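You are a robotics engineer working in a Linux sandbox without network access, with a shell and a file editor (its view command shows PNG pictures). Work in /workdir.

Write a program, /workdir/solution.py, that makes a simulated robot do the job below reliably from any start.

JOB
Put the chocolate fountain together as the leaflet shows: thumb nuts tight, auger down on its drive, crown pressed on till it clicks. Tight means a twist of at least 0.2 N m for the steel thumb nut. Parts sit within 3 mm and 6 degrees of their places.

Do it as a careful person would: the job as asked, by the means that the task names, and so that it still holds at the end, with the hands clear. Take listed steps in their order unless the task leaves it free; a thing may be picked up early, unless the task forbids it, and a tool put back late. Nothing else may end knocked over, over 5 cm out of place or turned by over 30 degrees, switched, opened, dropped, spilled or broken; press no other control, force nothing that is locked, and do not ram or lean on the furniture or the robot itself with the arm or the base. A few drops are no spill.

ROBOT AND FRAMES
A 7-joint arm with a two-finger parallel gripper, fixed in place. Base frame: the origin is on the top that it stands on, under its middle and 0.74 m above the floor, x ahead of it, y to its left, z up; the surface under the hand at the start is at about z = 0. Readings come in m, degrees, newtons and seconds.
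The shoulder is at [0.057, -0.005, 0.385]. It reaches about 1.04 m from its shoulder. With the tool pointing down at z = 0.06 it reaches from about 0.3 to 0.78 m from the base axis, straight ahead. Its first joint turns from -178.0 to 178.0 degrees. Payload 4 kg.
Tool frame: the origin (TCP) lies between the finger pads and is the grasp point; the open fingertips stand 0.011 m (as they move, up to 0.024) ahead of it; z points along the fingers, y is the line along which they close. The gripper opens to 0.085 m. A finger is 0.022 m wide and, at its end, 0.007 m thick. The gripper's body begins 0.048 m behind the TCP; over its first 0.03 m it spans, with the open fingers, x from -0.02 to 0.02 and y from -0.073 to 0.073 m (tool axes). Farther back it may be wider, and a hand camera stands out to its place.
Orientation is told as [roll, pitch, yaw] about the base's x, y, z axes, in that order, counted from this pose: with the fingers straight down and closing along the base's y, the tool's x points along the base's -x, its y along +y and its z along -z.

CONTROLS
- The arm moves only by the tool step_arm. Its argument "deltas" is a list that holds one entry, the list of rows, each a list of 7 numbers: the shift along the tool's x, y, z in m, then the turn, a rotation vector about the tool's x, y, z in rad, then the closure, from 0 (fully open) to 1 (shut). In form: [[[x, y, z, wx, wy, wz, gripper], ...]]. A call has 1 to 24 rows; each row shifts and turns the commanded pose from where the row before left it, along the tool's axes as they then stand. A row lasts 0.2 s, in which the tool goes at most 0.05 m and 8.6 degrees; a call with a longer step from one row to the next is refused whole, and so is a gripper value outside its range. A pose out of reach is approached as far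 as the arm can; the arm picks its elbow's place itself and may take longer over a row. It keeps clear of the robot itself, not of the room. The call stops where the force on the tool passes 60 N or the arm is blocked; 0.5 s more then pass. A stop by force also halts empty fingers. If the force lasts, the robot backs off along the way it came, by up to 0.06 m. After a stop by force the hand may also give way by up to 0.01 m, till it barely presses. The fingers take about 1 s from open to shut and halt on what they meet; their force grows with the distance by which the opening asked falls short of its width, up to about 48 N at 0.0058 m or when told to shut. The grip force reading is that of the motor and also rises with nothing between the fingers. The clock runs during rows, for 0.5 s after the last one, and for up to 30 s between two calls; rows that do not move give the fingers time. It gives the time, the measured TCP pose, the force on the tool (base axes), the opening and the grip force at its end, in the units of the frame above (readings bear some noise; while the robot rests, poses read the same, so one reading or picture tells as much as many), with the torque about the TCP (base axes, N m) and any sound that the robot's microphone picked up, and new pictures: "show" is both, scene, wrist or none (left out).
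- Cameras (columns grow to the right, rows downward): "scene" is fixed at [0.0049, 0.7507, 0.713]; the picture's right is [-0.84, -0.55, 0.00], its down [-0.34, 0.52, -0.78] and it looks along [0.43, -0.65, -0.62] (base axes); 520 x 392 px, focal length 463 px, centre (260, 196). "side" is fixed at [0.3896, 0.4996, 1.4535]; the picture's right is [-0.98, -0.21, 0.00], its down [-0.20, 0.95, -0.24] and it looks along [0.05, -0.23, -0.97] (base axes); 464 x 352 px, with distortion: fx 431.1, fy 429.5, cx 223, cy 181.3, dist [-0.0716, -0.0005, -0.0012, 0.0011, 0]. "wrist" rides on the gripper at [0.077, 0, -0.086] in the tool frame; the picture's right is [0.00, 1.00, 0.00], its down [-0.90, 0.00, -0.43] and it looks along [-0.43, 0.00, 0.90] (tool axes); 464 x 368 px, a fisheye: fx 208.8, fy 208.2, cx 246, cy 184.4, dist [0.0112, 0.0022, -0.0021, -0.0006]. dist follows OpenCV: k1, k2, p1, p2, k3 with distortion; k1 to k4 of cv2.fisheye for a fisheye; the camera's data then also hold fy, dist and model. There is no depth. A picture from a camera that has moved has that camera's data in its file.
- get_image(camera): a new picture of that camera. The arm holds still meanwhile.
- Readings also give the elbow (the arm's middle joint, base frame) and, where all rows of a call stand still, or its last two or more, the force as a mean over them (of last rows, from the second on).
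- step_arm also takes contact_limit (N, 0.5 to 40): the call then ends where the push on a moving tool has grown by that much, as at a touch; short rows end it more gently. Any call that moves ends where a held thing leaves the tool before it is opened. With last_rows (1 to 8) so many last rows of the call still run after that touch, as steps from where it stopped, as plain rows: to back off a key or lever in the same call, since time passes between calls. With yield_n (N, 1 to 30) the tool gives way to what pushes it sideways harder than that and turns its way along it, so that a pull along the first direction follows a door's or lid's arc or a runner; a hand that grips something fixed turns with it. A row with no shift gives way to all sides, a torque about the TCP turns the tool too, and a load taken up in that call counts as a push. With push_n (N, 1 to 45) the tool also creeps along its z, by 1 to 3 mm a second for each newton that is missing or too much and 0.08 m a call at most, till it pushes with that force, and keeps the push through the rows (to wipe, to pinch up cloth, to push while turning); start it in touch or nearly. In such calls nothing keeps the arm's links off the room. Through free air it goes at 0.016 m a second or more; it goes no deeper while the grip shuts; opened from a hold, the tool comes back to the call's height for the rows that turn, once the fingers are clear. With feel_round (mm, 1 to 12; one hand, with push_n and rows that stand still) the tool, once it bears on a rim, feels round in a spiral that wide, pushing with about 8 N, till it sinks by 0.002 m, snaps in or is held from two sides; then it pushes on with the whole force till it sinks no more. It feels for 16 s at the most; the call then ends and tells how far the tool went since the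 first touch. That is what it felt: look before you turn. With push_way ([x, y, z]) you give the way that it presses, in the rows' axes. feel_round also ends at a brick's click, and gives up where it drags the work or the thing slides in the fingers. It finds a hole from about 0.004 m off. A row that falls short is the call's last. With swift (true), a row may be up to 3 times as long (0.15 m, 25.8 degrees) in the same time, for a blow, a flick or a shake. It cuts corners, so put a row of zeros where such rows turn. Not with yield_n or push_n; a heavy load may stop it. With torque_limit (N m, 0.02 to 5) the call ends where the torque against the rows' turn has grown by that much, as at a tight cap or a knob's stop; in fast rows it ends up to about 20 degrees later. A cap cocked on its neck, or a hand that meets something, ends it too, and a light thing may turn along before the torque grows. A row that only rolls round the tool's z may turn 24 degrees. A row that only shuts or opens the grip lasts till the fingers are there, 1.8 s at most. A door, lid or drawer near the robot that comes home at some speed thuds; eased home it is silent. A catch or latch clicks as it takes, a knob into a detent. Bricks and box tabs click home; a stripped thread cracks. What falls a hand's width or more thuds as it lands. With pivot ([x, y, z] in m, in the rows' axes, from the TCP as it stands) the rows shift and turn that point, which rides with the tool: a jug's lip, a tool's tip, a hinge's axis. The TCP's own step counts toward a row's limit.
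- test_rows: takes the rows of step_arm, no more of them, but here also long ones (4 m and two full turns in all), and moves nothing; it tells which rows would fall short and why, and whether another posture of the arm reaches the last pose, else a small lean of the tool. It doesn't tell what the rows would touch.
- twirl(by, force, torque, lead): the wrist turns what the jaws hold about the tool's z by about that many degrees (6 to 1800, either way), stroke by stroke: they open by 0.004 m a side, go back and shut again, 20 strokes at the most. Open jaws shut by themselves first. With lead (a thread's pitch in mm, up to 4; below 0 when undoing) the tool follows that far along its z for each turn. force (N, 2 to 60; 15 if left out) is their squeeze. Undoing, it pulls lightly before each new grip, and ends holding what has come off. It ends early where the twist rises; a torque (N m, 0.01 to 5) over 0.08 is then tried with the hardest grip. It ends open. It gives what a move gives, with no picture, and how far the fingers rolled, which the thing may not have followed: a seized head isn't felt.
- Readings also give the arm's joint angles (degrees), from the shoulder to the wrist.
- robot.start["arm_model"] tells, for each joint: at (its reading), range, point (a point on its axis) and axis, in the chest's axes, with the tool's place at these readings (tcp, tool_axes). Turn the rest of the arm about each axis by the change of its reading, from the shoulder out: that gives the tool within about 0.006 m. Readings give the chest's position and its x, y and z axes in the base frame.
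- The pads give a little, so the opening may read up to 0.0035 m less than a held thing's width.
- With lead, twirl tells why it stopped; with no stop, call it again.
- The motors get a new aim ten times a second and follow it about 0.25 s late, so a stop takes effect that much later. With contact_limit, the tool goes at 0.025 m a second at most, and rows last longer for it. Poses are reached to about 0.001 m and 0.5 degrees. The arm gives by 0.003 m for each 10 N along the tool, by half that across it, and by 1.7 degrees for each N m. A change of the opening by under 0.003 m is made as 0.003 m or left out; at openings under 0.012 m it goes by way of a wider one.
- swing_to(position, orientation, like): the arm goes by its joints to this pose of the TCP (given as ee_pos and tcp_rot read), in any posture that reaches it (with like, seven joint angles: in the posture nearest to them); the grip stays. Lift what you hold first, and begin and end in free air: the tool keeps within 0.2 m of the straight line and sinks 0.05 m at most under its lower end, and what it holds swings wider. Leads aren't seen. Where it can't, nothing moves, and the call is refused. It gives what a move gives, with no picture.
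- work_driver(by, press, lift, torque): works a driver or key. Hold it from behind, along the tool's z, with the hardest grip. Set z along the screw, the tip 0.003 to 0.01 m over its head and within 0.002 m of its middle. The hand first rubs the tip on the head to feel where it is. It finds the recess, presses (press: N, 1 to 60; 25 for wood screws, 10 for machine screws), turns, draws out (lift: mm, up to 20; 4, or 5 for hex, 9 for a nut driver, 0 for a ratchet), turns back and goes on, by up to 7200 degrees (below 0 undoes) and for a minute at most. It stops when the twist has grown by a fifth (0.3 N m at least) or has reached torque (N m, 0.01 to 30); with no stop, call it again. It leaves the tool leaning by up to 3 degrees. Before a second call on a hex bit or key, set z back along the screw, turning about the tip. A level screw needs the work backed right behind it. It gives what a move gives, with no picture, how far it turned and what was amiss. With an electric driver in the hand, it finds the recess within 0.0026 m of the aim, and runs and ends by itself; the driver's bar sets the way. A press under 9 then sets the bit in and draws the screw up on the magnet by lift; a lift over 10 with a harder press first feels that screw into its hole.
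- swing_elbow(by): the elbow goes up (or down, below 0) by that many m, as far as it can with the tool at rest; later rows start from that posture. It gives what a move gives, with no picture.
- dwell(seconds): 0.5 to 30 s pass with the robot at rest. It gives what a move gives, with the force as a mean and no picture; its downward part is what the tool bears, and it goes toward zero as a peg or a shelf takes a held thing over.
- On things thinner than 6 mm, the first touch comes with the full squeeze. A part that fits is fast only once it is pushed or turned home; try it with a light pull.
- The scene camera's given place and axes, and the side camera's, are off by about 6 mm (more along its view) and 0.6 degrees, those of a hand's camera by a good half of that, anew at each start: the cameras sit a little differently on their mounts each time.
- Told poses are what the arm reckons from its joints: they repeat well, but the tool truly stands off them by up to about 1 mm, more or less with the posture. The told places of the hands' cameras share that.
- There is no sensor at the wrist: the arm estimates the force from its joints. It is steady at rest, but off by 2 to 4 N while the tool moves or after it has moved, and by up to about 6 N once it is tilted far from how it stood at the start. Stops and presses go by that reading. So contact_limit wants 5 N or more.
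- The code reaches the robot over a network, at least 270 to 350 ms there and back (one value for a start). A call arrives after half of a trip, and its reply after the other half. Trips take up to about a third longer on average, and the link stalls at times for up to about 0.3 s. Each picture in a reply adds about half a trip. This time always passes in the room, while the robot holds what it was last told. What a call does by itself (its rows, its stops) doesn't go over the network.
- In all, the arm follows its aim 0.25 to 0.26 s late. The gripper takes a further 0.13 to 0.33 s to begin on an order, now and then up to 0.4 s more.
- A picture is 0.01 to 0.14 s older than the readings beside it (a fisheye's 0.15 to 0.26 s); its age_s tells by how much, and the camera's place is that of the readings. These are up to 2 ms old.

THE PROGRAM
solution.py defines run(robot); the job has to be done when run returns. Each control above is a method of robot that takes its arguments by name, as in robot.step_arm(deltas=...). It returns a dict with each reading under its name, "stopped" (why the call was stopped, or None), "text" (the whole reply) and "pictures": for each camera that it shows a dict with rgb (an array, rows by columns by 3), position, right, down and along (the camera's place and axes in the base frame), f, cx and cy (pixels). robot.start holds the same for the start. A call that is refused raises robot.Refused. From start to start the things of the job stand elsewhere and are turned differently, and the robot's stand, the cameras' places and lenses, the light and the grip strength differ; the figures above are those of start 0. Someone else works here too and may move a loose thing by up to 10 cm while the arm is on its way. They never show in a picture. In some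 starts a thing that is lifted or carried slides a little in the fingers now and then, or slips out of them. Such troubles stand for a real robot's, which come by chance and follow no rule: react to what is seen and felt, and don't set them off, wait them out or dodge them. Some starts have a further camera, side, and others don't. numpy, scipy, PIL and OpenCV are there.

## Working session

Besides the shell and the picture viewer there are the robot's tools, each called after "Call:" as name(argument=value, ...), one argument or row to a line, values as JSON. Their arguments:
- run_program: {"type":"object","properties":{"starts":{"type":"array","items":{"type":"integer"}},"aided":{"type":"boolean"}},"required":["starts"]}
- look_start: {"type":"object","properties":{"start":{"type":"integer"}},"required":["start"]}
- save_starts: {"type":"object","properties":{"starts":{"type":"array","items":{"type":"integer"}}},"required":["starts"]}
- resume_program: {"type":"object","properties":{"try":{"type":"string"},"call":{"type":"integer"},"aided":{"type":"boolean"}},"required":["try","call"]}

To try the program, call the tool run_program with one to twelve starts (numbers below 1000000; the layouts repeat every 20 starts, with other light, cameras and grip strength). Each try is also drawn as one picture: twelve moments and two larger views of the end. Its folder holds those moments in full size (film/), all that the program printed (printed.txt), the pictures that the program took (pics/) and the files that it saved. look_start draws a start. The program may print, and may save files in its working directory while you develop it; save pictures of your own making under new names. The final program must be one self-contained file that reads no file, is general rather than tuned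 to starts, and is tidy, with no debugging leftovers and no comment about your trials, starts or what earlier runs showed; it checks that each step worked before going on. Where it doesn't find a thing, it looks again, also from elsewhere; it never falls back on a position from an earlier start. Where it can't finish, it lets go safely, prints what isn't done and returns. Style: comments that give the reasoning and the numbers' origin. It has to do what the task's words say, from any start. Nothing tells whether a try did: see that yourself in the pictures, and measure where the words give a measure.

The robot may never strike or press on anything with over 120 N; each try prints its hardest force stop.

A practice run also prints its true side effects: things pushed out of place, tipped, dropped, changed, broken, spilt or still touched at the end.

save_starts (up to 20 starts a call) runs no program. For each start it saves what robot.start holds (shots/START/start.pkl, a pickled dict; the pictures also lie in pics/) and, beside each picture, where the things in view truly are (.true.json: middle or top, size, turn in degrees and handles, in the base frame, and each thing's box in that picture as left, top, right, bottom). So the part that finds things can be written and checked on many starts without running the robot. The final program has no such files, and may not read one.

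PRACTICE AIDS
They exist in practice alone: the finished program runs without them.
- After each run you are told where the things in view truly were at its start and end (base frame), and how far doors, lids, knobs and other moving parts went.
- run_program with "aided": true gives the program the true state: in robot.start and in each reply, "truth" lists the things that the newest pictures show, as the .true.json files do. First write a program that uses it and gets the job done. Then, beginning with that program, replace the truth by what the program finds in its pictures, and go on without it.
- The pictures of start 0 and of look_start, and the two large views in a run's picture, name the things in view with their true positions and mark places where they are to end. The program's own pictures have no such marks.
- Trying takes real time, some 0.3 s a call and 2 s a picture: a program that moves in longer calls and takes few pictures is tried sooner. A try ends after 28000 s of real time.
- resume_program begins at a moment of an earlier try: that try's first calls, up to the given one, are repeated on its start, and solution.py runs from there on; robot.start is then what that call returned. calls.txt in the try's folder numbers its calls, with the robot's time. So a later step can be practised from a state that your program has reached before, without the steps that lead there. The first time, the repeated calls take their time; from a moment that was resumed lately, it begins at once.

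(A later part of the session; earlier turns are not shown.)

```bash
cd /workdir && cat src/c_arm.py src/d_view.py
```

```text
# ---------------------------------------------------------------------------- moving

# Limits in N for a light touch and for a long slide: the force reading is off by 2 to 4 N while
# the arm moves, and by up to 6 N over a long way.
TOUCH, SLIDE = 7, 12

Way = namedtuple('Way', 'cost q poses extra')


def travel_cost(q_from, q_to):
    change = np.abs(q_to - q_from)
    return 0.3 * change.max() + 0.08 * change.sum()


class Arm:
    """The robot's controls, with the commanded pose kept track of."""

    def __init__(self, robot, room):
        self.robot, self.room = robot, room
        self.snapped = False        # whether a snap has been heard
        self.read(robot.start)
        self.aim = (self.p, self.axes)
        self.opening = WIDEST       # as asked of the jaws
        self.load = None            # balls of the held part, in the tool frame

    def read(self, reply):
        self.reply = reply
        self.p = np.array(reply['ee_pos'])
        self.axes = (Rotation.from_euler('xyz', reply['tcp_rot'], degrees=True).as_matrix()
                     @ FINGERS_DOWN)
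        self.q = np.array(reply['joint angles'])
        self.gap = reply['finger_gap']
        self.force, self.torque = np.array(reply['ft_force']), np.array(reply['ft_torque'])
        self.snapped |= 'heard: snap' in reply['text']
        return reply['stopped']

    def judge(self, stopped, expected=False):
        """Turn a stop that was not asked for into an exception."""
        if stopped and 'left the tool' in stopped:
            raise Lost('the part slipped out of the fingers')
        if stopped and not expected:
            raise Trouble(stopped)

    def rows(self, poses, step, turn):
        """Rows through the poses, and the aim after each row.

        The robot takes rows to four decimals, so each row makes up for the rounding before it.
        A pose may carry a new opening as its third entry.
        """
        p, axes = self.aim
        rows, aims = [], []
        for goal, goal_axes, *opening in poses:
            self.opening = opening[0] if opening else self.opening
            closure = round(float(np.clip(1 - self.opening / WIDEST, 0, 1)), 4)
            p0, axes0, spin = p, axes, turn_of(axes.T @ goal_axes)
            count = int(max(np.linalg.norm(goal - p) / step,
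                            np.degrees(np.linalg.norm(spin)) / turn)) + 1
            for share in np.arange(1, count + 1) / count:
                shift = np.round(axes.T @ (p0 + share * (goal - p0) - p), 4)
                twist = np.round(turn_of(axes.T @ axes0 @ rot_of(share * spin)), 4)
                if opening and np.abs(shift).max() <= 1e-4 and np.abs(twist).max() <= 2e-4:
                    shift, twist = np.zeros(3), np.zeros(3)     # a still row waits for the jaws
                p, axes = p + axes @ shift, axes @ rot_of(twist)
                rows.append([*map(float, shift), *map(float, twist), closure])
                aims.append((p, axes))
        return rows, aims

    def move(self, *poses, step=0.035, turn=8.4, **options):
        """Go through the poses in straight lines; true if a limit that was asked for ended it."""
        rows, aims = self.rows(poses, step, turn)
        for first in range(0, len(rows), 24):
            start = self.aim[0]
            stopped = self.read(self.robot.step_arm(deltas=[rows[first:first + 24]], **options))
            self.aim = aims[first:first + 24][-1]
            if stopped and "row's line" in stopped and 'contact_limit' in options:
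                way = (self.aim[0] - start) / np.linalg.norm(self.aim[0] - start)
                self.aim = (start + way * (way @ (self.p - start)), self.aim[1])
            elif stopped or 'push_n' in options:
                self.aim = (self.p, self.axes)
            if stopped and 'left the tool' in stopped and self.load is None:
                # Nothing was carried: the fingers have only come off something.
                return self.move(poses[-1], step=step, turn=turn, **options)
            if stopped:
                self.judge(stopped, expected='asked' in stopped or 'push_n' in options)
                return True
            if 'out of reach' in self.reply['text'] and np.abs(self.p - self.aim[0]).max() > 0.003:
                self.aim = (self.p, self.axes)
                raise OutOfReach('the arm does not reach that far')
        return False

    def press(self, force):
        """Push straight down with a force for a second and a half."""
        self.move(*[(*self.aim, self.opening)] * 8, push_n=force,
                  push_way=(-UP @ self.aim[1]).tolist())

    def touch_down(self, pose):
        """Sink till something is met, which should be at about this pose."""
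        self.move(raised(pose, 0.022), step=0.005, contact_limit=SLIDE)
        self.move(raised(pose, -0.005), step=0.002, contact_limit=TOUCH)

    def shift(self, by, **options):
        return self.move((self.aim[0] + by, self.aim[1]), **options)

    def jaws(self, opening):
        self.move((*self.aim, opening))

    def rest(self, seconds=0.5):
        self.judge(self.read(self.robot.dwell(seconds=seconds)))

    def balls(self):
        hand = hand_balls(min(self.gap, WIDEST))
        return hand if self.load is None else np.vstack([hand, self.load])

    def swing(self, q, pose=None):
        """Go by the joints to q, halving the way where swing_to finds it too crooked."""
        p, axes = pose or forward(q)[:2]
        orientation = Rotation.from_matrix(axes @ FINGERS_DOWN).as_euler('xyz', degrees=True)
        way = np.array([forward(s)[0] for s in np.linspace(self.q, q, 9)])
        crooked = (np.linalg.norm(way - np.linspace(way[0], way[-1], 9), axis=1).max() > 0.14
                   or way[:, 2].min() < min(way[0, 2], way[-1, 2]) - 0.035)
        if not crooked:
            try:
                stopped = self.read(self.robot.swing_to(
                    position=p.tolist(), orientation=orientation.tolist(), like=q.tolist()))
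            except self.robot.Refused:
                if np.abs(q - self.q).max() < 20:   # plain rows pick the elbow's place freely
                    self.move((p, axes))
                    return
            else:
                self.aim = (self.p, self.axes) if stopped else (p, axes)
                self.judge(stopped)
                return
        self.swing((self.q + q) / 2)
        self.swing(q, pose)

    def way_is_free(self, q_from, q_to, margin):
        balls = self.balls()
        # Links that are near the pole already may stay as near.
        own = min(margin, self.room.clearance(link_balls(q_from)) - 0.003)
        return all(self.room.clearance(placed(balls, *forward(q)[:2])) > margin
                   and self.room.clearance(link_balls(q)) > own
                   for q in np.linspace(q_from, q_to, int(np.abs(q_to - q_from).sum() / 8) + 3))

    def travel(self, pose, q):
        """Go to a pose in the posture q: up as far as the way needs, across, and down.

        Returns false, and stays, if there is no free way.
        """
        starts, ends = ways_up(self.q, self.aim), ways_up(q, pose)
        # The margin covers what is not known exactly: places of things, and the swing's path.
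        for margin in (0.025, 0.012):
            for a, b in sorted(itertools.product(starts, ends), key=lambda h: max(h) + sum(h)):
                if self.way_is_free(starts[a], ends[b], margin):
                    if a:
                        self.shift(a * UP)
                    self.swing(ends[b], raised(pose, b))
                    if b:
                        self.move(pose)
                    return True
        return False

    def ranked(self, options, q_from):
        """Options (cost, poses, anything) in each posture that follows them, the cheapest first."""
        waiting = []
        for own, poses, extra in sorted(options, key=lambda option: option[0]):
            while waiting and waiting[0].cost <= own:
                yield waiting.pop(0)
            if np.isfinite(own):
                waiting += [Way(own + cost + travel_cost(q_from, qs[0]), qs[0], poses, extra)
                            for cost, qs in self.room.postures(poses)]
                waiting.sort(key=lambda way: way.cost)
        yield from waiting

    def go_to_best(self, options):
        """Travel to the first pose of the cheapest option that there is a free way to."""
        for way in itertools.islice(self.ranked(options, self.q), 40):
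            if self.travel(way.poses[0], way.q):
                return way
        raise Trouble('the arm finds no way there')


# ---------------------------------------------------------------------------- pictures

def blurred(image, sigma):
    return cv2.GaussianBlur(image, (0, 0), sigma)


def sample(image, uv):
    """The image's values at a two-dimensional array of pixel places."""
    return cv2.remap(image, uv.astype(np.float32), None, cv2.INTER_LINEAR)


def edge_tensor(image, sigma, reach, floor):
    """Per pixel the products of the slopes (xx, xy, yy), summed over the colours.

    They are scaled by the strongest edge within `reach` pixels, so that a faint edge on dull
    steel counts nearly as much as a glint.  `floor` is the slope of the picture's grain.
    """
    smooth = blurred(image, sigma)
    gx, gy = (cv2.Sobel(smooth, cv2.CV_32F, *order, scale=1 / 8) for order in ((1, 0), (0, 1)))
    tensor = np.dstack([(a * b).mean(axis=2) for a, b in ((gx, gx), (gx, gy), (gy, gy))])
    strongest = cv2.dilate(tensor[..., 0] + tensor[..., 2], np.ones((2 * reach + 1,) * 2))
    return tensor / (blurred(strongest, reach / 2) + floor ** 2)[..., None]


class View:
    """A picture of the hand camera, and where it was taken from."""

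    def __init__(self, picture, p, axes, opening, mount):
        self.rgb = picture['rgb'].astype(np.float32)
        self.told = (np.array(picture['position']),
                     np.array([picture[name] for name in ('right', 'down', 'along')]))
        self.focal = np.array([picture['f'], picture['fy']])
        self.centre = np.array([picture['cx'], picture['cy']])
        self.lens = [*picture['dist'][::-1], 1]
        self.hand = placed(hand_balls(opening), p, axes)
        self.hand = self.hand[(self.hand[:, :3] - p) @ axes[:, 2] > -0.085]
        self.tensors = {}
        self.set_mount(mount)

    def set_mount(self, mount):
        """mount: how the camera's true place and turn differ from the told ones, in its axes."""
        position, basis = self.told
        self.origin, self.basis = position + mount[:3] @ basis, rot_of(mount[3:]).T @ basis

    def pixels(self, points):
        own = (points - self.origin) @ self.basis.T
        off = np.hypot(own[..., 0], own[..., 1]) + 1e-12
        angle = np.arctan2(off, own[..., 2])
        scale = angle * np.polyval(self.lens, angle * angle) / off
        return own[..., :2] * scale[..., None] * self.focal + self.centre

    def sights(self, uv):
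        """The lines of sight through pixels."""
        flat = (uv - self.centre) / self.focal
        bent = np.linalg.norm(flat, axis=-1, keepdims=True) + 1e-12
        angle = bent / np.polyval(self.lens, bent * bent)
        angle = bent / np.polyval(self.lens, angle * angle)
        return np.concatenate([flat / bent * np.sin(angle), np.cos(angle)], -1) @ self.basis

    @cached_property
    def in_lens(self):
        """1 inside the fisheye's image circle, which ends 63 degrees off its axis."""
        mask = np.zeros(self.rgb.shape[:2], np.float32)
        cv2.circle(mask, tuple(map(int, self.centre)), int(1.1 * self.focal[0]), 1, -1)
        mask[:2], mask[-2:], mask[:, :2], mask[:, -2:] = 0, 0, 0, 0
        return mask

    @cached_property
    def open_view(self):
        """1 where the picture shows the room and not the hand."""
        mask = self.in_lens.copy()
        for ball, uv in zip(self.hand, self.pixels(self.hand[:, :3])):
            size = self.focal[0] * (ball[3] + 0.002) / np.linalg.norm(ball[:3] - self.origin)
            cv2.circle(mask, tuple(map(int, uv)), int(size) + 1, 0, -1)
        return mask

    def edges(self, blur):
        """The edge tensor at twice the picture's size, so that it can be read between pixels.

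        With a blur (pixels) it serves a search in steps, and the hand's own edges are left out.
        """
        if blur not in self.tensors:
            large = cv2.resize(self.rgb, None, fx=2, fy=2, interpolation=cv2.INTER_CUBIC)
            tensor = edge_tensor(large, 1.4 if blur else 1.0, 3, 1.5)
            if blur:
                room = cv2.resize(self.open_view, None, fx=2, fy=2)
                tensor = blurred(tensor * room[..., None], 2 * blur)
            self.tensors[blur] = tensor
        return self.tensors[blur]

    def shows(self, points):
        """For each point whether it is in the picture and not behind the hand."""
        sight = points - self.origin
        far = np.linalg.norm(sight, axis=1, keepdims=True)
        offsets = self.hand[:, :3] - self.origin
        along = np.minimum(sight / far @ offsets.T, far)
        miss = (offsets ** 2).sum(axis=1) - 2 * along * (sight / far @ offsets.T) + along ** 2
        hidden = (miss < (self.hand[:, 3] + 0.0005) ** 2).any(axis=1)
        return (sample(self.in_lens, self.pixels(points)[None])[0] > 0.9) & ~hidden

    def hues(self, grid):
        """The shares of red, green and blue at a two-dimensional array of points."""
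        rgb = sample(self.rgb, self.pixels(grid)) + 10      # so that black comes out grey
        return rgb / rgb.sum(axis=-1, keepdims=True)

    def edge_match(self, points, tangents, blur=0):
        """0 to 1 for each point of a drawn edge: how well the picture has an edge along it."""
        uv = self.pixels(points)
        way = self.pixels(points + 1e-4 * tangents) - uv
        x, y = way[..., 0], way[..., 1]
        t = sample(self.edges(blur), 2 * uv + 0.5)
        across = (t[..., 0] * y * y - 2 * t[..., 1] * x * y + t[..., 2] * x * x) / (x * x + y * y)
        # An edge that crosses the drawn one speaks against it.
        return np.maximum(2 * across - t[..., 0] - t[..., 2], -0.1)


# ---------------------------------------------------------------------------- fitting shapes

Pose = namedtuple('Pose', 'foot axes score')


def circle(radius, z, x=0.0):
    """A level circle as rows (point, tangent)."""
    a = np.linspace(0, 2 * np.pi, int(np.clip(2600 * radius, 20, 90)), endpoint=False)
    c, s = np.cos(a), np.sin(a)
    return np.c_[x + radius * c, radius * s, z + 0 * a, -s, c, 0 * a]


def line(a, b):
    way = np.subtract(b, a)
    count = min(int(np.linalg.norm(way) / 0.002) + 2, 24)
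    return np.c_[np.linspace(a, b, count), np.tile(way / np.linalg.norm(way), (count, 1))]


class Shape:
    """The edges that a thing shows, about the middle of its foot.  Sizes are given in mm.

    circles: (radius, z) or (radius, z, x).  rods, of which the two flanks show: (radius, bottom,
    top, x).  body, which hides edges and is in the arm's way: rings (inner, outer, bottom, top).
    """

    def __init__(self, circles, body=(), rods=(), lines=()):
        self.body, self.rods = np.array(body) / 1000, np.array(rods) / 1000
        self.edges = np.vstack([circle(*np.divide(c, 1000)) for c in circles]
                               + [line(*ends) for ends in np.array(lines) / 1000])
        self.radius = max([ring[1] for ring in self.body], default=0)
        self.height = self.edges[:, 2].max()

    def wire(self, eye):
        """The edges in sight from a point of the thing's own frame."""
        wire = [self.edges]
        for radius, bottom, top, x in self.rods:
            to_eye = eye - [x, 0, 0]
            off = np.degrees(np.arccos(radius / max(np.hypot(*to_eye[:2]), radius)))
            for side in (off, -off) if off else ():
                flank = [x, 0, 0] + radius * heading(bearing(to_eye) + side)
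                wire.append(line(at(flank, bottom), at(flank, top)))
        wire = np.vstack(wire)
        sight = eye - wire[:, :3]
        sight /= np.linalg.norm(sight, axis=1, keepdims=True)
        way = wire[:, None, :3] + np.geomspace(0.001, 0.2, 40)[:, None] * sight[:, None]
        rho, z = np.hypot(way[..., 0], way[..., 1]), way[..., 2]
        hidden = np.zeros(rho.shape, bool)
        for inner, outer, bottom, top in self.body:
            hidden |= (rho > inner + 1e-4) & (rho < outer - 1e-4) & (z > bottom) & (z < top)
        hidden[0] = False       # never none at all
        return wire[~hidden.any(axis=1)]


def fit(views, shape, foot, axes, spread):
    """The pose near the given one that lays a shape's edges best on those in the pictures.

    spread: how far off it may be, along its own x, y, z in mm and about them in degrees.
    The score runs from 0 to 1; it is lowered where little of the thing is in sight.
    """
    wires = [shape.wire((view.origin - foot) @ axes) for view in views]
    seen = [wire[view.shows(foot + wire[:, :3] @ axes.T)] for view, wire in zip(views, wires)]
    if not any(map(len, seen)):
        return Pose(foot, axes, 0.0)
    count = max(sum(map(len, seen)), 0.6 * max(map(len, wires)))
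    spread = np.r_[np.divide(spread[:3], 1000), np.radians(spread[3:])]
    middle = np.vstack(seen)[:, :3].mean(axis=0) * UP      # turns about it shift the edges least

    def poses(changes):
        turned = axes @ rot_of(changes[:, 3:])
        return foot + (changes[:, :3] + middle) @ axes.T - turned @ middle, turned

    def scores(changes):
        feet, turned = poses(changes)
        turned = turned.transpose(0, 2, 1)
        return sum(view.edge_match(feet[:, None] + own[:, :3] @ turned, own[:, 3:] @ turned).sum(1)
                   for view, own in zip(views, seen) if len(own)) / count

    # A cloud of poses is drawn together round its best ones; unlike a descent it gets past the
    # side peaks that the reflections in the steel make.
    rng = np.random.default_rng(0)
    cloud = rng.normal(size=(900, 6))
    for shrink in 0.3 * 0.68 ** np.arange(10):
        value = scores(cloud * spread) - 0.004 * (cloud[:, spread > 0] ** 2).sum(axis=1)
        best = cloud[np.argsort(-value)[:16]]
        parent, other, one, two = rng.integers(16, size=(4, 240))
        cloud = np.vstack([best, best[np.minimum(parent, other)] + 0.4 * (best[one] - best[two])
                           + shrink * rng.normal(size=(240, 6))])
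    feet, turned = poses(best[:1] * spread)
    return Pose(feet[0], turned[0], float(scores(best[:1] * spread)[0]))


def rough_scores(views, shape, feet, axes, coarse=1):
    """Scores of a shape at many places close to each other; what is out of sight counts 0."""
    total = np.zeros(len(feet))
    for view in views:
        wire = shape.wire((view.origin - feet.mean(axis=0)) @ axes)
        wire = wire[::len(wire) // 70 + 1]
        total += view.edge_match(feet[:, None] + wire[:, :3] @ axes.T, wire[:, 3:] @ axes.T,
                                 blur=0.6 * coarse).mean(axis=1)
    return total


def level_grid(centre, reach, step, z):
    ticks = np.arange(-reach, reach, step)
    return np.dstack(np.meshgrid(centre[0] + ticks, centre[1] + ticks, z, indexing='ij'))


def search(views, shape, centre, reach, floor, tilt):
    """Likely poses of a round shape that stands or lies at a tilt, the best first.

    floor gives for level places the height of its foot, or nan where it cannot be.
    """
    # Steps of 1.5 pixels; a long shape that lies needs many headings and gets by with 3 pixels.
    coarse = 2 if tilt and shape.height > 0.1 else 1
    step = 0.007 * coarse * min(np.linalg.norm(view.origin - centre) for view in views)
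    grid = level_grid(centre, reach, step, 0.0)
    grid[..., 2] = floor(grid[..., :2])
    found = []
    for yaw in range(0, 360, 15 if coarse == 1 else 5) if tilt % 180 else (0,):
        axes = rot_z(yaw) @ rot_of([np.radians(tilt), 0, 0])
        feet, scores = grid - at(axes[:, 2], 0) * shape.height / 2, np.zeros(grid.shape[:2])
        for i, j in itertools.product(range(0, len(grid), 24), repeat=2):
            tile, free = feet[i:i + 24, j:j + 24], np.isfinite(grid[i:i + 24, j:j + 24, 2])
            if free.any():
                scores[i:i + 24, j:j + 24][free] = rough_scores(views, shape, tile[free], axes,
                                                                coarse)
        peaks = (scores == maximum_filter(scores, 7)) & (scores > 0.4 * scores.max())
        found += [Pose(foot, axes, score) for foot, score in zip(feet[peaks], scores[peaks])]
    return sorted(found, key=lambda pose: -pose.score)


def odd_spots(views, grid, radius):
    """For a grid of 2 mm, how much each place is unlike the ground all round it, in every view.

    From afar, a small part that has fallen over is just such a spot.
    """
    size, spots = int(radius / 0.002) + 4, []
    ring = cv2.circle(np.zeros((2 * size + 1,) * 2, np.uint8), (size, size), size, 1)
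    for view in views:
        uv = view.pixels(grid)
        plan = blurred(np.dstack([np.log(sample(view.rgb, uv).mean(axis=2) + 20),
                                  8 * view.hues(grid)]), 1.2)       # hues differ far less
        unlike = plan - np.clip(plan, cv2.erode(plan, ring), cv2.dilate(plan, ring))
        unlike = np.linalg.norm(unlike, axis=2) * (sample(view.open_view, uv) > 0.9)
        spots.append(blurred(unlike, 0.25 * size))      # glints lie differently in each view
    return np.min(spots, axis=0)


def best_turn(views, shape, foot):
    """The axes at which a shape that is the same after half a turn fits best."""
    return max((rot_z(yaw) for yaw in range(0, 180, 2)),
               key=lambda axes: rough_scores(views, shape, foot[None], axes)[0])


def green_board(view):
    """Middle, axes and half sizes of the green board that the small parts lie on, or None."""
    grid = level_grid(view.origin, 0.7, 0.004, BOARD_TOP)
    # Green makes up 0.38 of the board's colour, and no more than 0.34 of anything near it.
    green = (view.hues(grid)[..., 1] > 0.358) & (sample(view.open_view, view.pixels(grid)) > 0.9)
    green = cv2.morphologyEx(green.astype(np.uint8), cv2.MORPH_OPEN, np.ones((3, 3)))
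    count, labels, stats, _ = cv2.connectedComponentsWithStats(green)
    if count < 2 or stats[1:, cv2.CC_STAT_AREA].max() * 0.004 ** 2 < 0.03:
        return None
    inside = grid[labels == 1 + stats[1:, cv2.CC_STAT_AREA].argmax()]
    middle, sizes, yaw = cv2.minAreaRect(inside[:, :2].astype(np.float32))
    return at(middle, BOARD_TOP), rot_z(yaw), np.array(sizes) / 2


def printed_points(first, second):
    """Places of the corners of print and the like, from two pictures taken a few cm apart."""
    greys = [cv2.cvtColor(v.rgb, cv2.COLOR_RGB2GRAY).astype(np.uint8) for v in (first, second)]
    room = cv2.erode(first.open_view, np.ones((13, 13))).astype(np.uint8)
    here = cv2.goodFeaturesToTrack(greys[0], 1500, 0.004, 4, mask=room)
    there = cv2.calcOpticalFlowPyrLK(*greys, here, None, winSize=(13, 13))[0]
    back = cv2.calcOpticalFlowPyrLK(*greys[::-1], there, None, winSize=(13, 13))[0]
    same = np.linalg.norm(back - here, axis=2)[:, 0] < 0.5
    a, b = first.sights(here[same, 0]), second.sights(there[same, 0])
    across = np.cross(a, b)
    far = ((np.cross(second.origin - first.origin, b) * across).sum(axis=1)
           / ((across ** 2).sum(axis=1) + 1e-12))
    points = first.origin + far[:, None] * a
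    return points[np.linalg.norm(second.pixels(points) - there[same, 0], axis=1) < 0.7]
```

```bash
cd /workdir && cat src/e_parts.py src/f_bench.py
```

```text
# ---------------------------------------------------------------------------- the fountain

STUD = 52       # mm from the bowl's middle to each stud, and from the column's to each hole


def tier_shape(rim):
    return Shape([(19.8, 42), (22.4, 42), (19.8, 24.5), (rim - 0.5, 3)],
                 [(19.8, 22.4, 24.5, 42), (20, rim / 2 + 12, 0, 22), (20, rim - 4, 0, 8),
                  (20, rim, 0, 3)])


COLUMN_FOOT = [((a * x0, y0, 3), (a * x1, y1, 3)) for a in (1, -1)
               for x0, y0, x1, y1 in ((24, 12, 64, 12), (24, -12, 64, -12), (66, -10, 66, 10))]
SHAPES = {
    'bowl': Shape([(104, 93.5), (98.8, 92), (89.5, 67)], [(98.8, 104, 0, 92)]),
    'studs': Shape([(r, z, x) for r, z in ((7.5, 72), (3, 93)) for x in (STUD, -STUD)],
                   rods=[(*rod, x) for rod in ((7.5, 60, 72), (3, 74, 93)) for x in (STUD, -STUD)]),
    'seal': Shape([(12.8, 8), (6.5, 7.5), (12.8, 0), (6.5, 0)], [(6.5, 12.8, 0, 7.5)]),
    'column': Shape([(17.3, 170), (19, 170), (4, 3, STUD), (4, 3, -STUD)],
                    [(17.3, 19, 0, 170), (0, 23, 42, 47)], [(19, 55, 165, 0)], COLUMN_FOOT),
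    'tube': Shape([(17.3, 170), (19, 170)], [(17.3, 19, 0, 170)], [(19, 55, 165, 0)]),
    # Seen from above, a lying column shows its flanks best, and its foot only edge-on.
    'lying column': Shape([(19, 170), (23, 45)], [(0, 19, 0, 170)],
                          [(19, z, z + 36, 0) for z in (5, 55, 93, 131)], COLUMN_FOOT[::3]),
    'nut': Shape([(13.2, 15), (4.3, 15), (13.2, 5), (7.8, 0), (4.3, 0)],
                 [(4.3, 13.2, 5, 15), (4.3, 7.8, 0, 5)], [(13.2, 6, 14, 0), (7.8, 1, 4, 0)]),
    'auger': Shape([(6, 200), (14.3, 33)], [(0, 13.8, 33, 160), (0, 6, 0, 200)],
                   [(6, 170, 200, 0), (14, 36, 150, 0)]),
    'tip': Shape([(6, 200)], [(0, 6, 0, 200)], [(6, 178, 200, 0)]),
    'large': tier_shape(70),
    'middle': tier_shape(56),
    'small': tier_shape(43.5),
    'sleeve': Shape([(23, 23), (19.8, 23), (22.8, 0), (19.8, 0)], [(19.8, 22.8, 0, 23)]),
    'crown': Shape([(28.5, 28), (27, 28), (21, 13), (12, 12.5)], [(27, 28.5, 20, 28),
                                                                  (19, 22, 0, 12)]),
}
SMALL_PARTS = ('seal', 'sleeve 1', 'sleeve 2', 'column', 'auger', 'crown', 'nut 1', 'nut 2')
TIERS = ('large', 'middle', 'small')
# How a part may rest once it has fallen over: its tilt, and the height of its foot over the ground.
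FALLEN = {'column': {91.8: 0.0244}, 'auger': {90: 0.014}, 'sleeve': {90: 0.0228},
          'nut': {90: 0.0128, 180: 0.015}}
# Scores above which a search takes a thing as found; shiny steel scores lower than dull faces.
SURE = {'bowl': 0.28, 'seal': 0.38, 'column': 0.26, 'nut': 0.42, 'auger': 0.26, 'large': 0.28,
        'middle': 0.28, 'small': 0.26, 'sleeve': 0.29, 'crown': 0.26}


def kind(name):
    return name.split()[0]


def stands(pose):
    return pose.axes[2, 2] > 0.7


def lies(pose):
    return abs(pose.axes[2, 2]) < 0.7


def sure(name, pose):
    """The score that a part reaches at least; a fallen nut mirrors the ground, which hides edges."""
    return SURE[kind(name)] * (0.55 if kind(name) == 'nut' and not stands(pose) else 1)


def middle_of(name, pose):
    return pose.foot + SHAPES[kind(name)].height / 2 * pose.axes[:, 2]


def leeway(name, pose, mm):
    """The spread for the fit of a resting part whose place may be off by some mm."""
    spin = min(mm, 2) * (name == 'column')          # the rest are round
    if not lies(pose):
        return mm, mm, 0, 0, 0, spin
    swerve = mm if SHAPES[kind(name)].height > 0.1 else 3 * mm
    return mm, 0.2 * mm, 1.5 * mm, 0.15 * mm, swerve, 3 * spin


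def body_balls(name):
    """A part as balls about its foot."""
    rods = []
    for inner, outer, bottom, top in SHAPES[kind(name)].body:
        radius = min((outer - inner) / 2 + 0.002, 0.012)
        inset = min(radius, (top - bottom) / 2)
        rods += [beads(at((outer - radius) * heading(a), bottom + inset),
                       at((outer - radius) * heading(a), top - inset), max(radius, 0.005))
                 for a in range(0, 360, 45)]
    if name == 'column':
        rods.append(beads((-0.058, 0, 0.006), (0.058, 0, 0.006), 0.012))
    return np.vstack(rods)


def right_colour(name, views, pose):
    """Whether the colours at a pose go with a part: edges alone take one ring for another."""
    def ring(radius, z):
        return pose.foot + circle(radius, z)[None, :, :3] @ pose.axes.T

    if kind(name) == 'sleeve':
        # Its dark rim has about half the brightness of the picture's light parts; steel has more.
        shades = [np.median(sample(view.rgb, view.pixels(ring(0.0214, 0.022))))
                  / np.percentile(view.rgb, 90) for view in views]
        if min(shades) > 0.63:
            return False
    # Red makes up half of the colour of the seal's top face, and a third of anything grey.
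    red = max(np.median(view.hues(ring(0.0097, 0.008))[..., 0]) for view in views) > 0.44
    return red == (name == 'seal')


# ---------------------------------------------------------------------------- finding things

def view_pose(target, distance, side, lean):
    """The hand's pose that has the target in the picture's upper half, clear of the fingers."""
    axes = hand_axes(side, lean)
    sight = axes @ rot_y(-17.5) @ UP        # 8 degrees above the camera's axis
    return target - distance * sight - axes @ CAMERA_IN_HAND, axes


class Bench:
    """Where the things are, as far as the hand camera has told."""

    def __init__(self, arm):
        self.arm, self.room = arm, arm.room
        self.mount = np.zeros(6)
        self.things = {}
        self.board = None
        self.high_views = []

    def look(self):
        arm = self.arm
        picture = arm.robot.get_image(camera='wrist')['pictures']['wrist']
        return View(picture, arm.p, arm.axes, min(arm.gap, WIDEST), self.mount)

    def look_at(self, target, distance, turn=0, lean=-10, aside=0.0):
        """A picture of a place, as near to the wanted viewpoint as the arm gets.

        turn: where the camera is to be, counted from the robot's side of the target.
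        aside: how far the target is to lie off the picture's middle.
        """
        options, hand = [], self.arm.balls()
        for more, swerve, tip in itertools.product((0, 0.04, 0.1, 0.18), (0, 20, -20, 45, -45, 90),
                                                   (0, -12, 12, -25, 25)):
            side = bearing(-target) + turn + swerve
            pose = view_pose(target + aside * heading(side + 90), distance + more, side, lean + tip)
            if self.room.clearance(placed(hand, *pose)) > 0.026:
                options.append((1500 * more + 3 * abs(swerve) + 2 * abs(tip), [pose], None))
        self.arm.go_to_best(options)
        return self.look()

    def look_aside(self):
        """A picture from 5 cm to the side, and as much higher as the hand needs to get there."""
        (p, axes), hand = self.arm.aim, self.arm.balls()
        poses = [(p + rise * UP + aside * axes[:, 1], axes)
                 for rise in (0.03, 0.06, 0.1, 0.15) for aside in (0.05, -0.05)]
        self.arm.go_to_best([(50 * rank, [pose], None) for rank, pose in enumerate(poses)
                             if self.room.clearance(placed(hand, *pose)) > 0.026])
        return self.look()

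    def note(self, name, pose):
        self.things[name] = pose
        x, y, z = pose.foot
        if stands(pose):
            rings = [(x, y, inner, outer, z + bottom, z + top)
                     for inner, outer, bottom, top in SHAPES[kind(name)].body]
            rings += [(*(pose.foot + s * pose.axes[:, 0])[:2], 0, 0.015, z, z + 0.003)
                      for s in (-0.055, -0.032, 0.032, 0.055) if name == 'column']
        else:
            rings = [(x, y, 0, r, z - r, z + r)
                     for x, y, z, r in placed(body_balls(name), pose.foot, pose.axes)]
        self.room.rings[name] = rings

    def forget(self, name):
        self.things.pop(name, None)
        self.room.rings.pop(name, None)

    def note_board(self, view):
        self.board = green_board(view) or self.board
        if self.board:
            self.room.blocks['board'] = block(*self.board, BOARD_TOP)

    def on_board(self, xy):
        middle, axes, half = self.board
        return (np.abs((xy[..., :2] - middle[:2]) @ axes[:2, :2]) < half).all(axis=-1)

    def floor(self, name, xy, tilt=0):
        """Height of a part's foot at level places; nan where it cannot be."""
        on_board, radius = self.on_board(xy), SHAPES[kind(name)].radius
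        z = np.where(on_board, BOARD_TOP, TRAY_TOP if name in TIERS else 0)
        if name == 'auger' and not tilt:            # it stands only in its hole in the board
            z = np.where(on_board, 0.004, np.nan)
        for other, pose in self.things.items():
            off = np.linalg.norm(xy - middle_of(other, pose)[:2], axis=-1)
            if other != name:
                z[off < SHAPES[kind(other)].radius + 0.7 * radius] = np.nan
            if other == 'bowl' and kind(name) in ('seal', 'nut') and self.high_views:
                z[(off > 0.03) & (off < 0.08)] = BOWL_FLOOR         # where one may have dropped
        return z + FALLEN[kind(name)][tilt] if tilt else z

    def sightings(self, name, views, centre, reach, tilt):
        """The poses at a tilt, round a place, in which a thing fits the pictures."""
        shape = SHAPES['lying column' if name == 'column' and tilt else kind(name)]
        any_turn = name == 'column' and not tilt
        for guess in search(views, SHAPES['tube'] if any_turn else shape, centre, reach,
                            lambda xy: self.floor(name, xy, tilt), tilt)[:16 if tilt % 180 else 8]:
            axes = best_turn(views, shape, guess.foot) if any_turn else guess.axes
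            pose = fit(views, shape, guess.foot, axes, leeway(name, guess, 2.5))
            if pose.score > sure(name, pose) and right_colour(name, views, pose):
                yield pose

    def find(self, name, views, centre, reach, tilts=(0,)):
        """Look for a thing round a place and note it; true if it is there."""
        found = [pose for tilt in tilts for pose in self.sightings(name, views, centre, reach, tilt)]
        DBG('find',name,[(int(np.degrees(np.arccos(p.axes[2,2]))),int(bearing(p.axes[:,2])),round(p.score,2)) for p in sorted(found,key=lambda p:-p.score)[:20:3]]) if len(tilts)>1 or tilts[0] else 0
        if found:
            self.note(name, max(found, key=lambda pose: pose.score))
        return bool(found)

    def calibrate(self, views, names, spread):
        """Find the camera's true place on the hand from small round parts seen from many sides."""
        sightings = []
        marks = np.array([self.things[name].foot + 0.012 * UP for name in names])
        for view, (index, name) in itertools.product(views, enumerate(names)):
            pose = fit([view], SHAPES[kind(name)], self.things[name].foot, UPRIGHT,
                       (spread, spread, 0, 0, 0, 0))
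            if pose.score > SURE[kind(name)]:
                sightings.append((view, index, view.pixels(pose.foot + 0.012 * UP)))

        def misses(x):
            for view in views:
                view.set_mount(x[:6])
            moved = marks + np.c_[x[6:].reshape(-1, 2), np.zeros(len(marks))]
            pixels = np.ravel([view.pixels(moved[index]) - uv for view, index, uv in sightings])
            # Sightings scatter by 0.25 pixels; the mount is told to be good to 4 mm, 0.35 degrees.
            return np.r_[pixels / 0.25, x[:3] / 0.004, x[3:6] / np.radians(0.35), x[6:] / 0.05]

        start = np.r_[self.mount, np.zeros(2 * len(marks))]
        x = least_squares(misses, start, loss='soft_l1', x_scale=0.001).x
        misses(x)
        self.mount = x[:6]
        for name, shift in zip(names, x[6:].reshape(-1, 2)):
            self.note(name, self.things[name]._replace(foot=self.things[name].foot + at(shift, 0)))

    def note_leaflet(self, points):
        """Mark whatever stands high and is none of the fountain's parts: that is the leaflet."""
        points = points[(points[:, 2] > 0.04) & (points[:, 2] < 0.32) & ~self.on_board(points)
                        & (np.hypot(points[:, 0], points[:, 1]) > 0.22)]
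        for name, pose in self.things.items():
            off = np.linalg.norm(points[:, :2] - pose.foot[:2], axis=1)
            points = points[off > SHAPES[kind(name)].radius + 0.04]
        company = (np.linalg.norm(points[:, None] - points, axis=2) < 0.04).sum(axis=1)
        posts = {tuple(p[:2] // 0.03): p for p in sorted(points[company > 4], key=lambda p: p[2])}
        self.room.rings['leaflet'] = [(x, y, 0, 0.03, 0, z + 0.02) for x, y, z in posts.values()]

    def survey(self):
        """Find everything from above, where the hand cannot meet anything."""
        arm = self.arm
        self.room.blocks['unknown'] = np.array([[*UP, 0.27]])       # the leaflet is the tallest
        arm.shift(max(0.42 - arm.p[2], 0.01) * UP)
        # The stand may face the table or look along it to the right: either way, half left is free.
        views = []
        for direction in (45, 20, 70):
            views.append(self.look_at(0.5 * heading(direction), 0.6, lean=-5))
            self.note_board(views[-1])
            if self.board and self.find('bowl', views[-1:], self.board[0], 0.6):
                break
        else:
            raise Trouble('the base and the board of parts are not in sight')
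        views.append(self.look_at(self.board[0], 0.42))
        self.note_board(views[-1])
        middle, bowl = self.board[0], self.things['bowl'].foot
        marks = [name for name in ('seal', 'sleeve 1', 'sleeve 2')
                 if self.find(name, views[-1:], middle, 0.22)]
        views.append(self.look_at(middle, 0.42, turn=-100))
        # The tiers and the leaflet lie beyond the base: two pairs of pictures look that way.
        back, beyond = heading(bearing(middle - bowl)), []
        for ahead, lean in ((0.2, 0), (0.45, 20)):
            target = bowl - ahead * back
            beyond.append(self.look_at(target, 0.62, wrap(bearing(back) - bearing(-target)), lean))
            arm.shift(0.035 * back)
            beyond.append(self.look())
        self.calibrate(views + beyond[:2], marks, 4)
        for name in SMALL_PARTS:
            if name not in self.things:
                self.find(name, views[-2:], middle, 0.22)
        for name in TIERS:
            self.find(name, beyond[::2], bowl - 0.3 * back, 0.33)
        for name in SMALL_PARTS + TIERS:
            if name not in self.things:
                self.find_again(name, bowl - 0.3 * back if name in TIERS else middle)
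        self.note_leaflet(np.vstack([printed_points(*beyond[:2]), printed_points(*beyond[2:])]))
        self.high_views = views
        del self.room.blocks['unknown']

    def look_closely(self):
        """Calibrate the camera from near by."""
        names = [name for name, pose in self.things.items()
                 if kind(name) in ('seal', 'sleeve', 'nut') and stands(pose)]
        middle = np.mean([self.things[name].foot for name in names], axis=0) + 0.012 * UP
        # Opposite sides tell the camera's sideways offset; shifts tell its distance and roll.
        views = [self.look_at(middle, 0.21, turn, lean, aside) for turn, lean, aside in
                 ((-80, 10, 0.09), (-80, 10, -0.09), (80, -15, -0.09), (80, -15, 0.09))]
        self.calibrate(self.high_views + views, names, 2)

    def measure_base(self, shown):
        """Measure the base from opposite sides, so that errors of the camera's mount cancel.

        shown: what tells its turn, the bare 'studs' or the 'column'; None if that is hidden.
        """
        shape = SHAPES['bowl']
        for _ in range(2):
            old = self.things['bowl']
            views = [self.look_at(at(old.foot, 0.075), 0.2 if shown == 'studs' else 0.3, turn, -17)
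                     for turn in (70, -70)]
            guesses = [old] + search(views, shape, old.foot, 0.03, lambda xy: 0, 0)[:4]
            seen = [max((fit([view], shape, guess.foot, UPRIGHT, (2, 2, 0, 0, 0, 0))
                         for guess in guesses), key=lambda pose: pose.score) for view in views]
            DBG('base views',fm(1000*(seen[0].foot-seen[1].foot)[:2]),'%.2f %.2f'%(seen[0].score,seen[1].score))
            # The two differ by up to 4 mm; farther apart, the worse one is a false match.
            best = max(seen, key=lambda pose: pose.score)
            foot = np.mean([pose.foot for pose in seen if apart(pose.foot, best.foot) < 0.006], 0)
            if best.score > SURE['bowl']:
                break
            self.find_again('bowl', old.foot)
        else:
            raise Trouble('the base cannot be measured')
        turn = 0
        if shown:
            shape, place = SHAPES[shown], at(foot, 0 if shown == 'studs' else 0.072)
            axes = fit(views, shape, place, best_turn(views, shape, place),
                       (0.3, 0.3, 0, 0, 0, 2)).axes
            turn = wrap(bearing(axes[:, 0]) - bearing(old.axes[:, 0]), 180)     # studs keep order
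        DBG('base moved',fm(1000*(foot-old.foot)[:2]),'turn %.1f'%turn,'at',fm(1000*foot[:2]),'%.1f'%bearing((rot_z(turn) @ old.axes)[:,0]))
        self.note('bowl', Pose(foot, rot_z(turn) @ old.axes, best.score))

    def still_there(self, name, view):
        """Measure a resting part afresh in a close picture; false if it is not as it was noted."""
        old, shape = self.things[name], SHAPES[kind(name)]
        pose = fit([view], shape, old.foot, old.axes, leeway(name, old, 3))
        DBG('there',name,fm(1000*(pose.foot-old.foot)),'%.2f'%pose.score)
        if pose.score < 0.7 * sure(name, pose):
            return False
        if kind(name) == 'nut' and stands(old):
            # From afar it looks the same upside down; from near, that scores 0.65 of the truth.
            other = fit([view], shape, old.foot + shape.height * UP, old.axes @ rot_y(180),
                        leeway(name, old, 3))
            DBG('ends',name,'%.2f %.2f'%(pose.score,other.score))
            if other.score > 0.85 * pose.score:
                return False
        self.note(name, pose)
        return True

    def find_small(self, name, views, near, reach):
        """Go near its noted place and the pictures' odd spots to see if and how a part lies there."""
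        guesses = [middle_of(name, self.things.pop(name))] if name in self.things else []
        radius = SHAPES[kind(name)].radius
        grid = level_grid(near, reach + 2 * radius, 0.002, 0.0)
        floor = self.floor(name, grid[..., :2])
        grid[..., 2] = np.nan_to_num(floor, nan=BOARD_TOP) + 0.8 * radius
        odd = odd_spots(views, grid, radius)
        spots = ((odd == maximum_filter(odd, 15)) & (odd > 0.02) & np.isfinite(floor)
                 & (np.abs(grid - near)[..., :2].max(axis=2) < reach))
        DBG('spots',[(fm(1000*s),'%.2f'%o) for s,o in zip(grid[spots][np.argsort(-odd[spots])[:4]],-np.sort(-odd[spots]))])
        for spot in guesses + list(grid[spots][np.argsort(-odd[spots])[:3]]):
            with suppress(Trouble):     # a spot that the hand cannot get near to is passed over
                close = [self.look_at(spot, 0.16, turn, 30) for turn in (45, -45)]
                if self.find(name, close, spot, radius + 0.005, (0, *FALLEN.get(kind(name), ()))):
                    return True
        return False

    def find_again(self, name, near):
        """Look for a thing round a place, then farther off, each time from two sides."""
        self.forget(name)
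        # Till it is found, the hand keeps above wherever it may stand.
        self.room.rings[name] = [(*near[:2], 0, 0.15, 0, BOARD_TOP + SHAPES[kind(name)].height)]
        for distance, reach, turns in ((0.3, 0.14, (0, 70)), (0.45, 0.3, (-70, 30))):
            views = [self.look_at(at(near, 0.02), distance, turn) for turn in turns]
            for other, pose in list(self.things.items()):       # a neighbour may have been moved
                if (self.on_board(pose.foot) and stands(pose) and apart(pose.foot, near) < 0.14
                        and fit(views, SHAPES[kind(other)], pose.foot, pose.axes,
                                leeway(other, pose, 2)).score < 0.7 * SURE[kind(other)]):
                    DBG('neighbour gone',other)
                    self.find(other, views, pose.foot, 0.12)
            found = self.find(name, views, near, reach)
            if name in ('column', 'auger'):
                found = found or self.find(name, views, near, reach, tuple(FALLEN[name]))
            elif name in SMALL_PARTS and (not found or kind(name) == 'nut'):
                # From afar, a nut looks much the same whichever way it lies.
                found = self.find_small(name, views, near, reach)
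            if found:
                DBG('found',name,fm(1000*self.things[name].foot),fm(self.things[name].axes[:,2]),'%.2f'%self.things[name].score)
                return
        raise Trouble(f'the {kind(name)} is not to be found')
```

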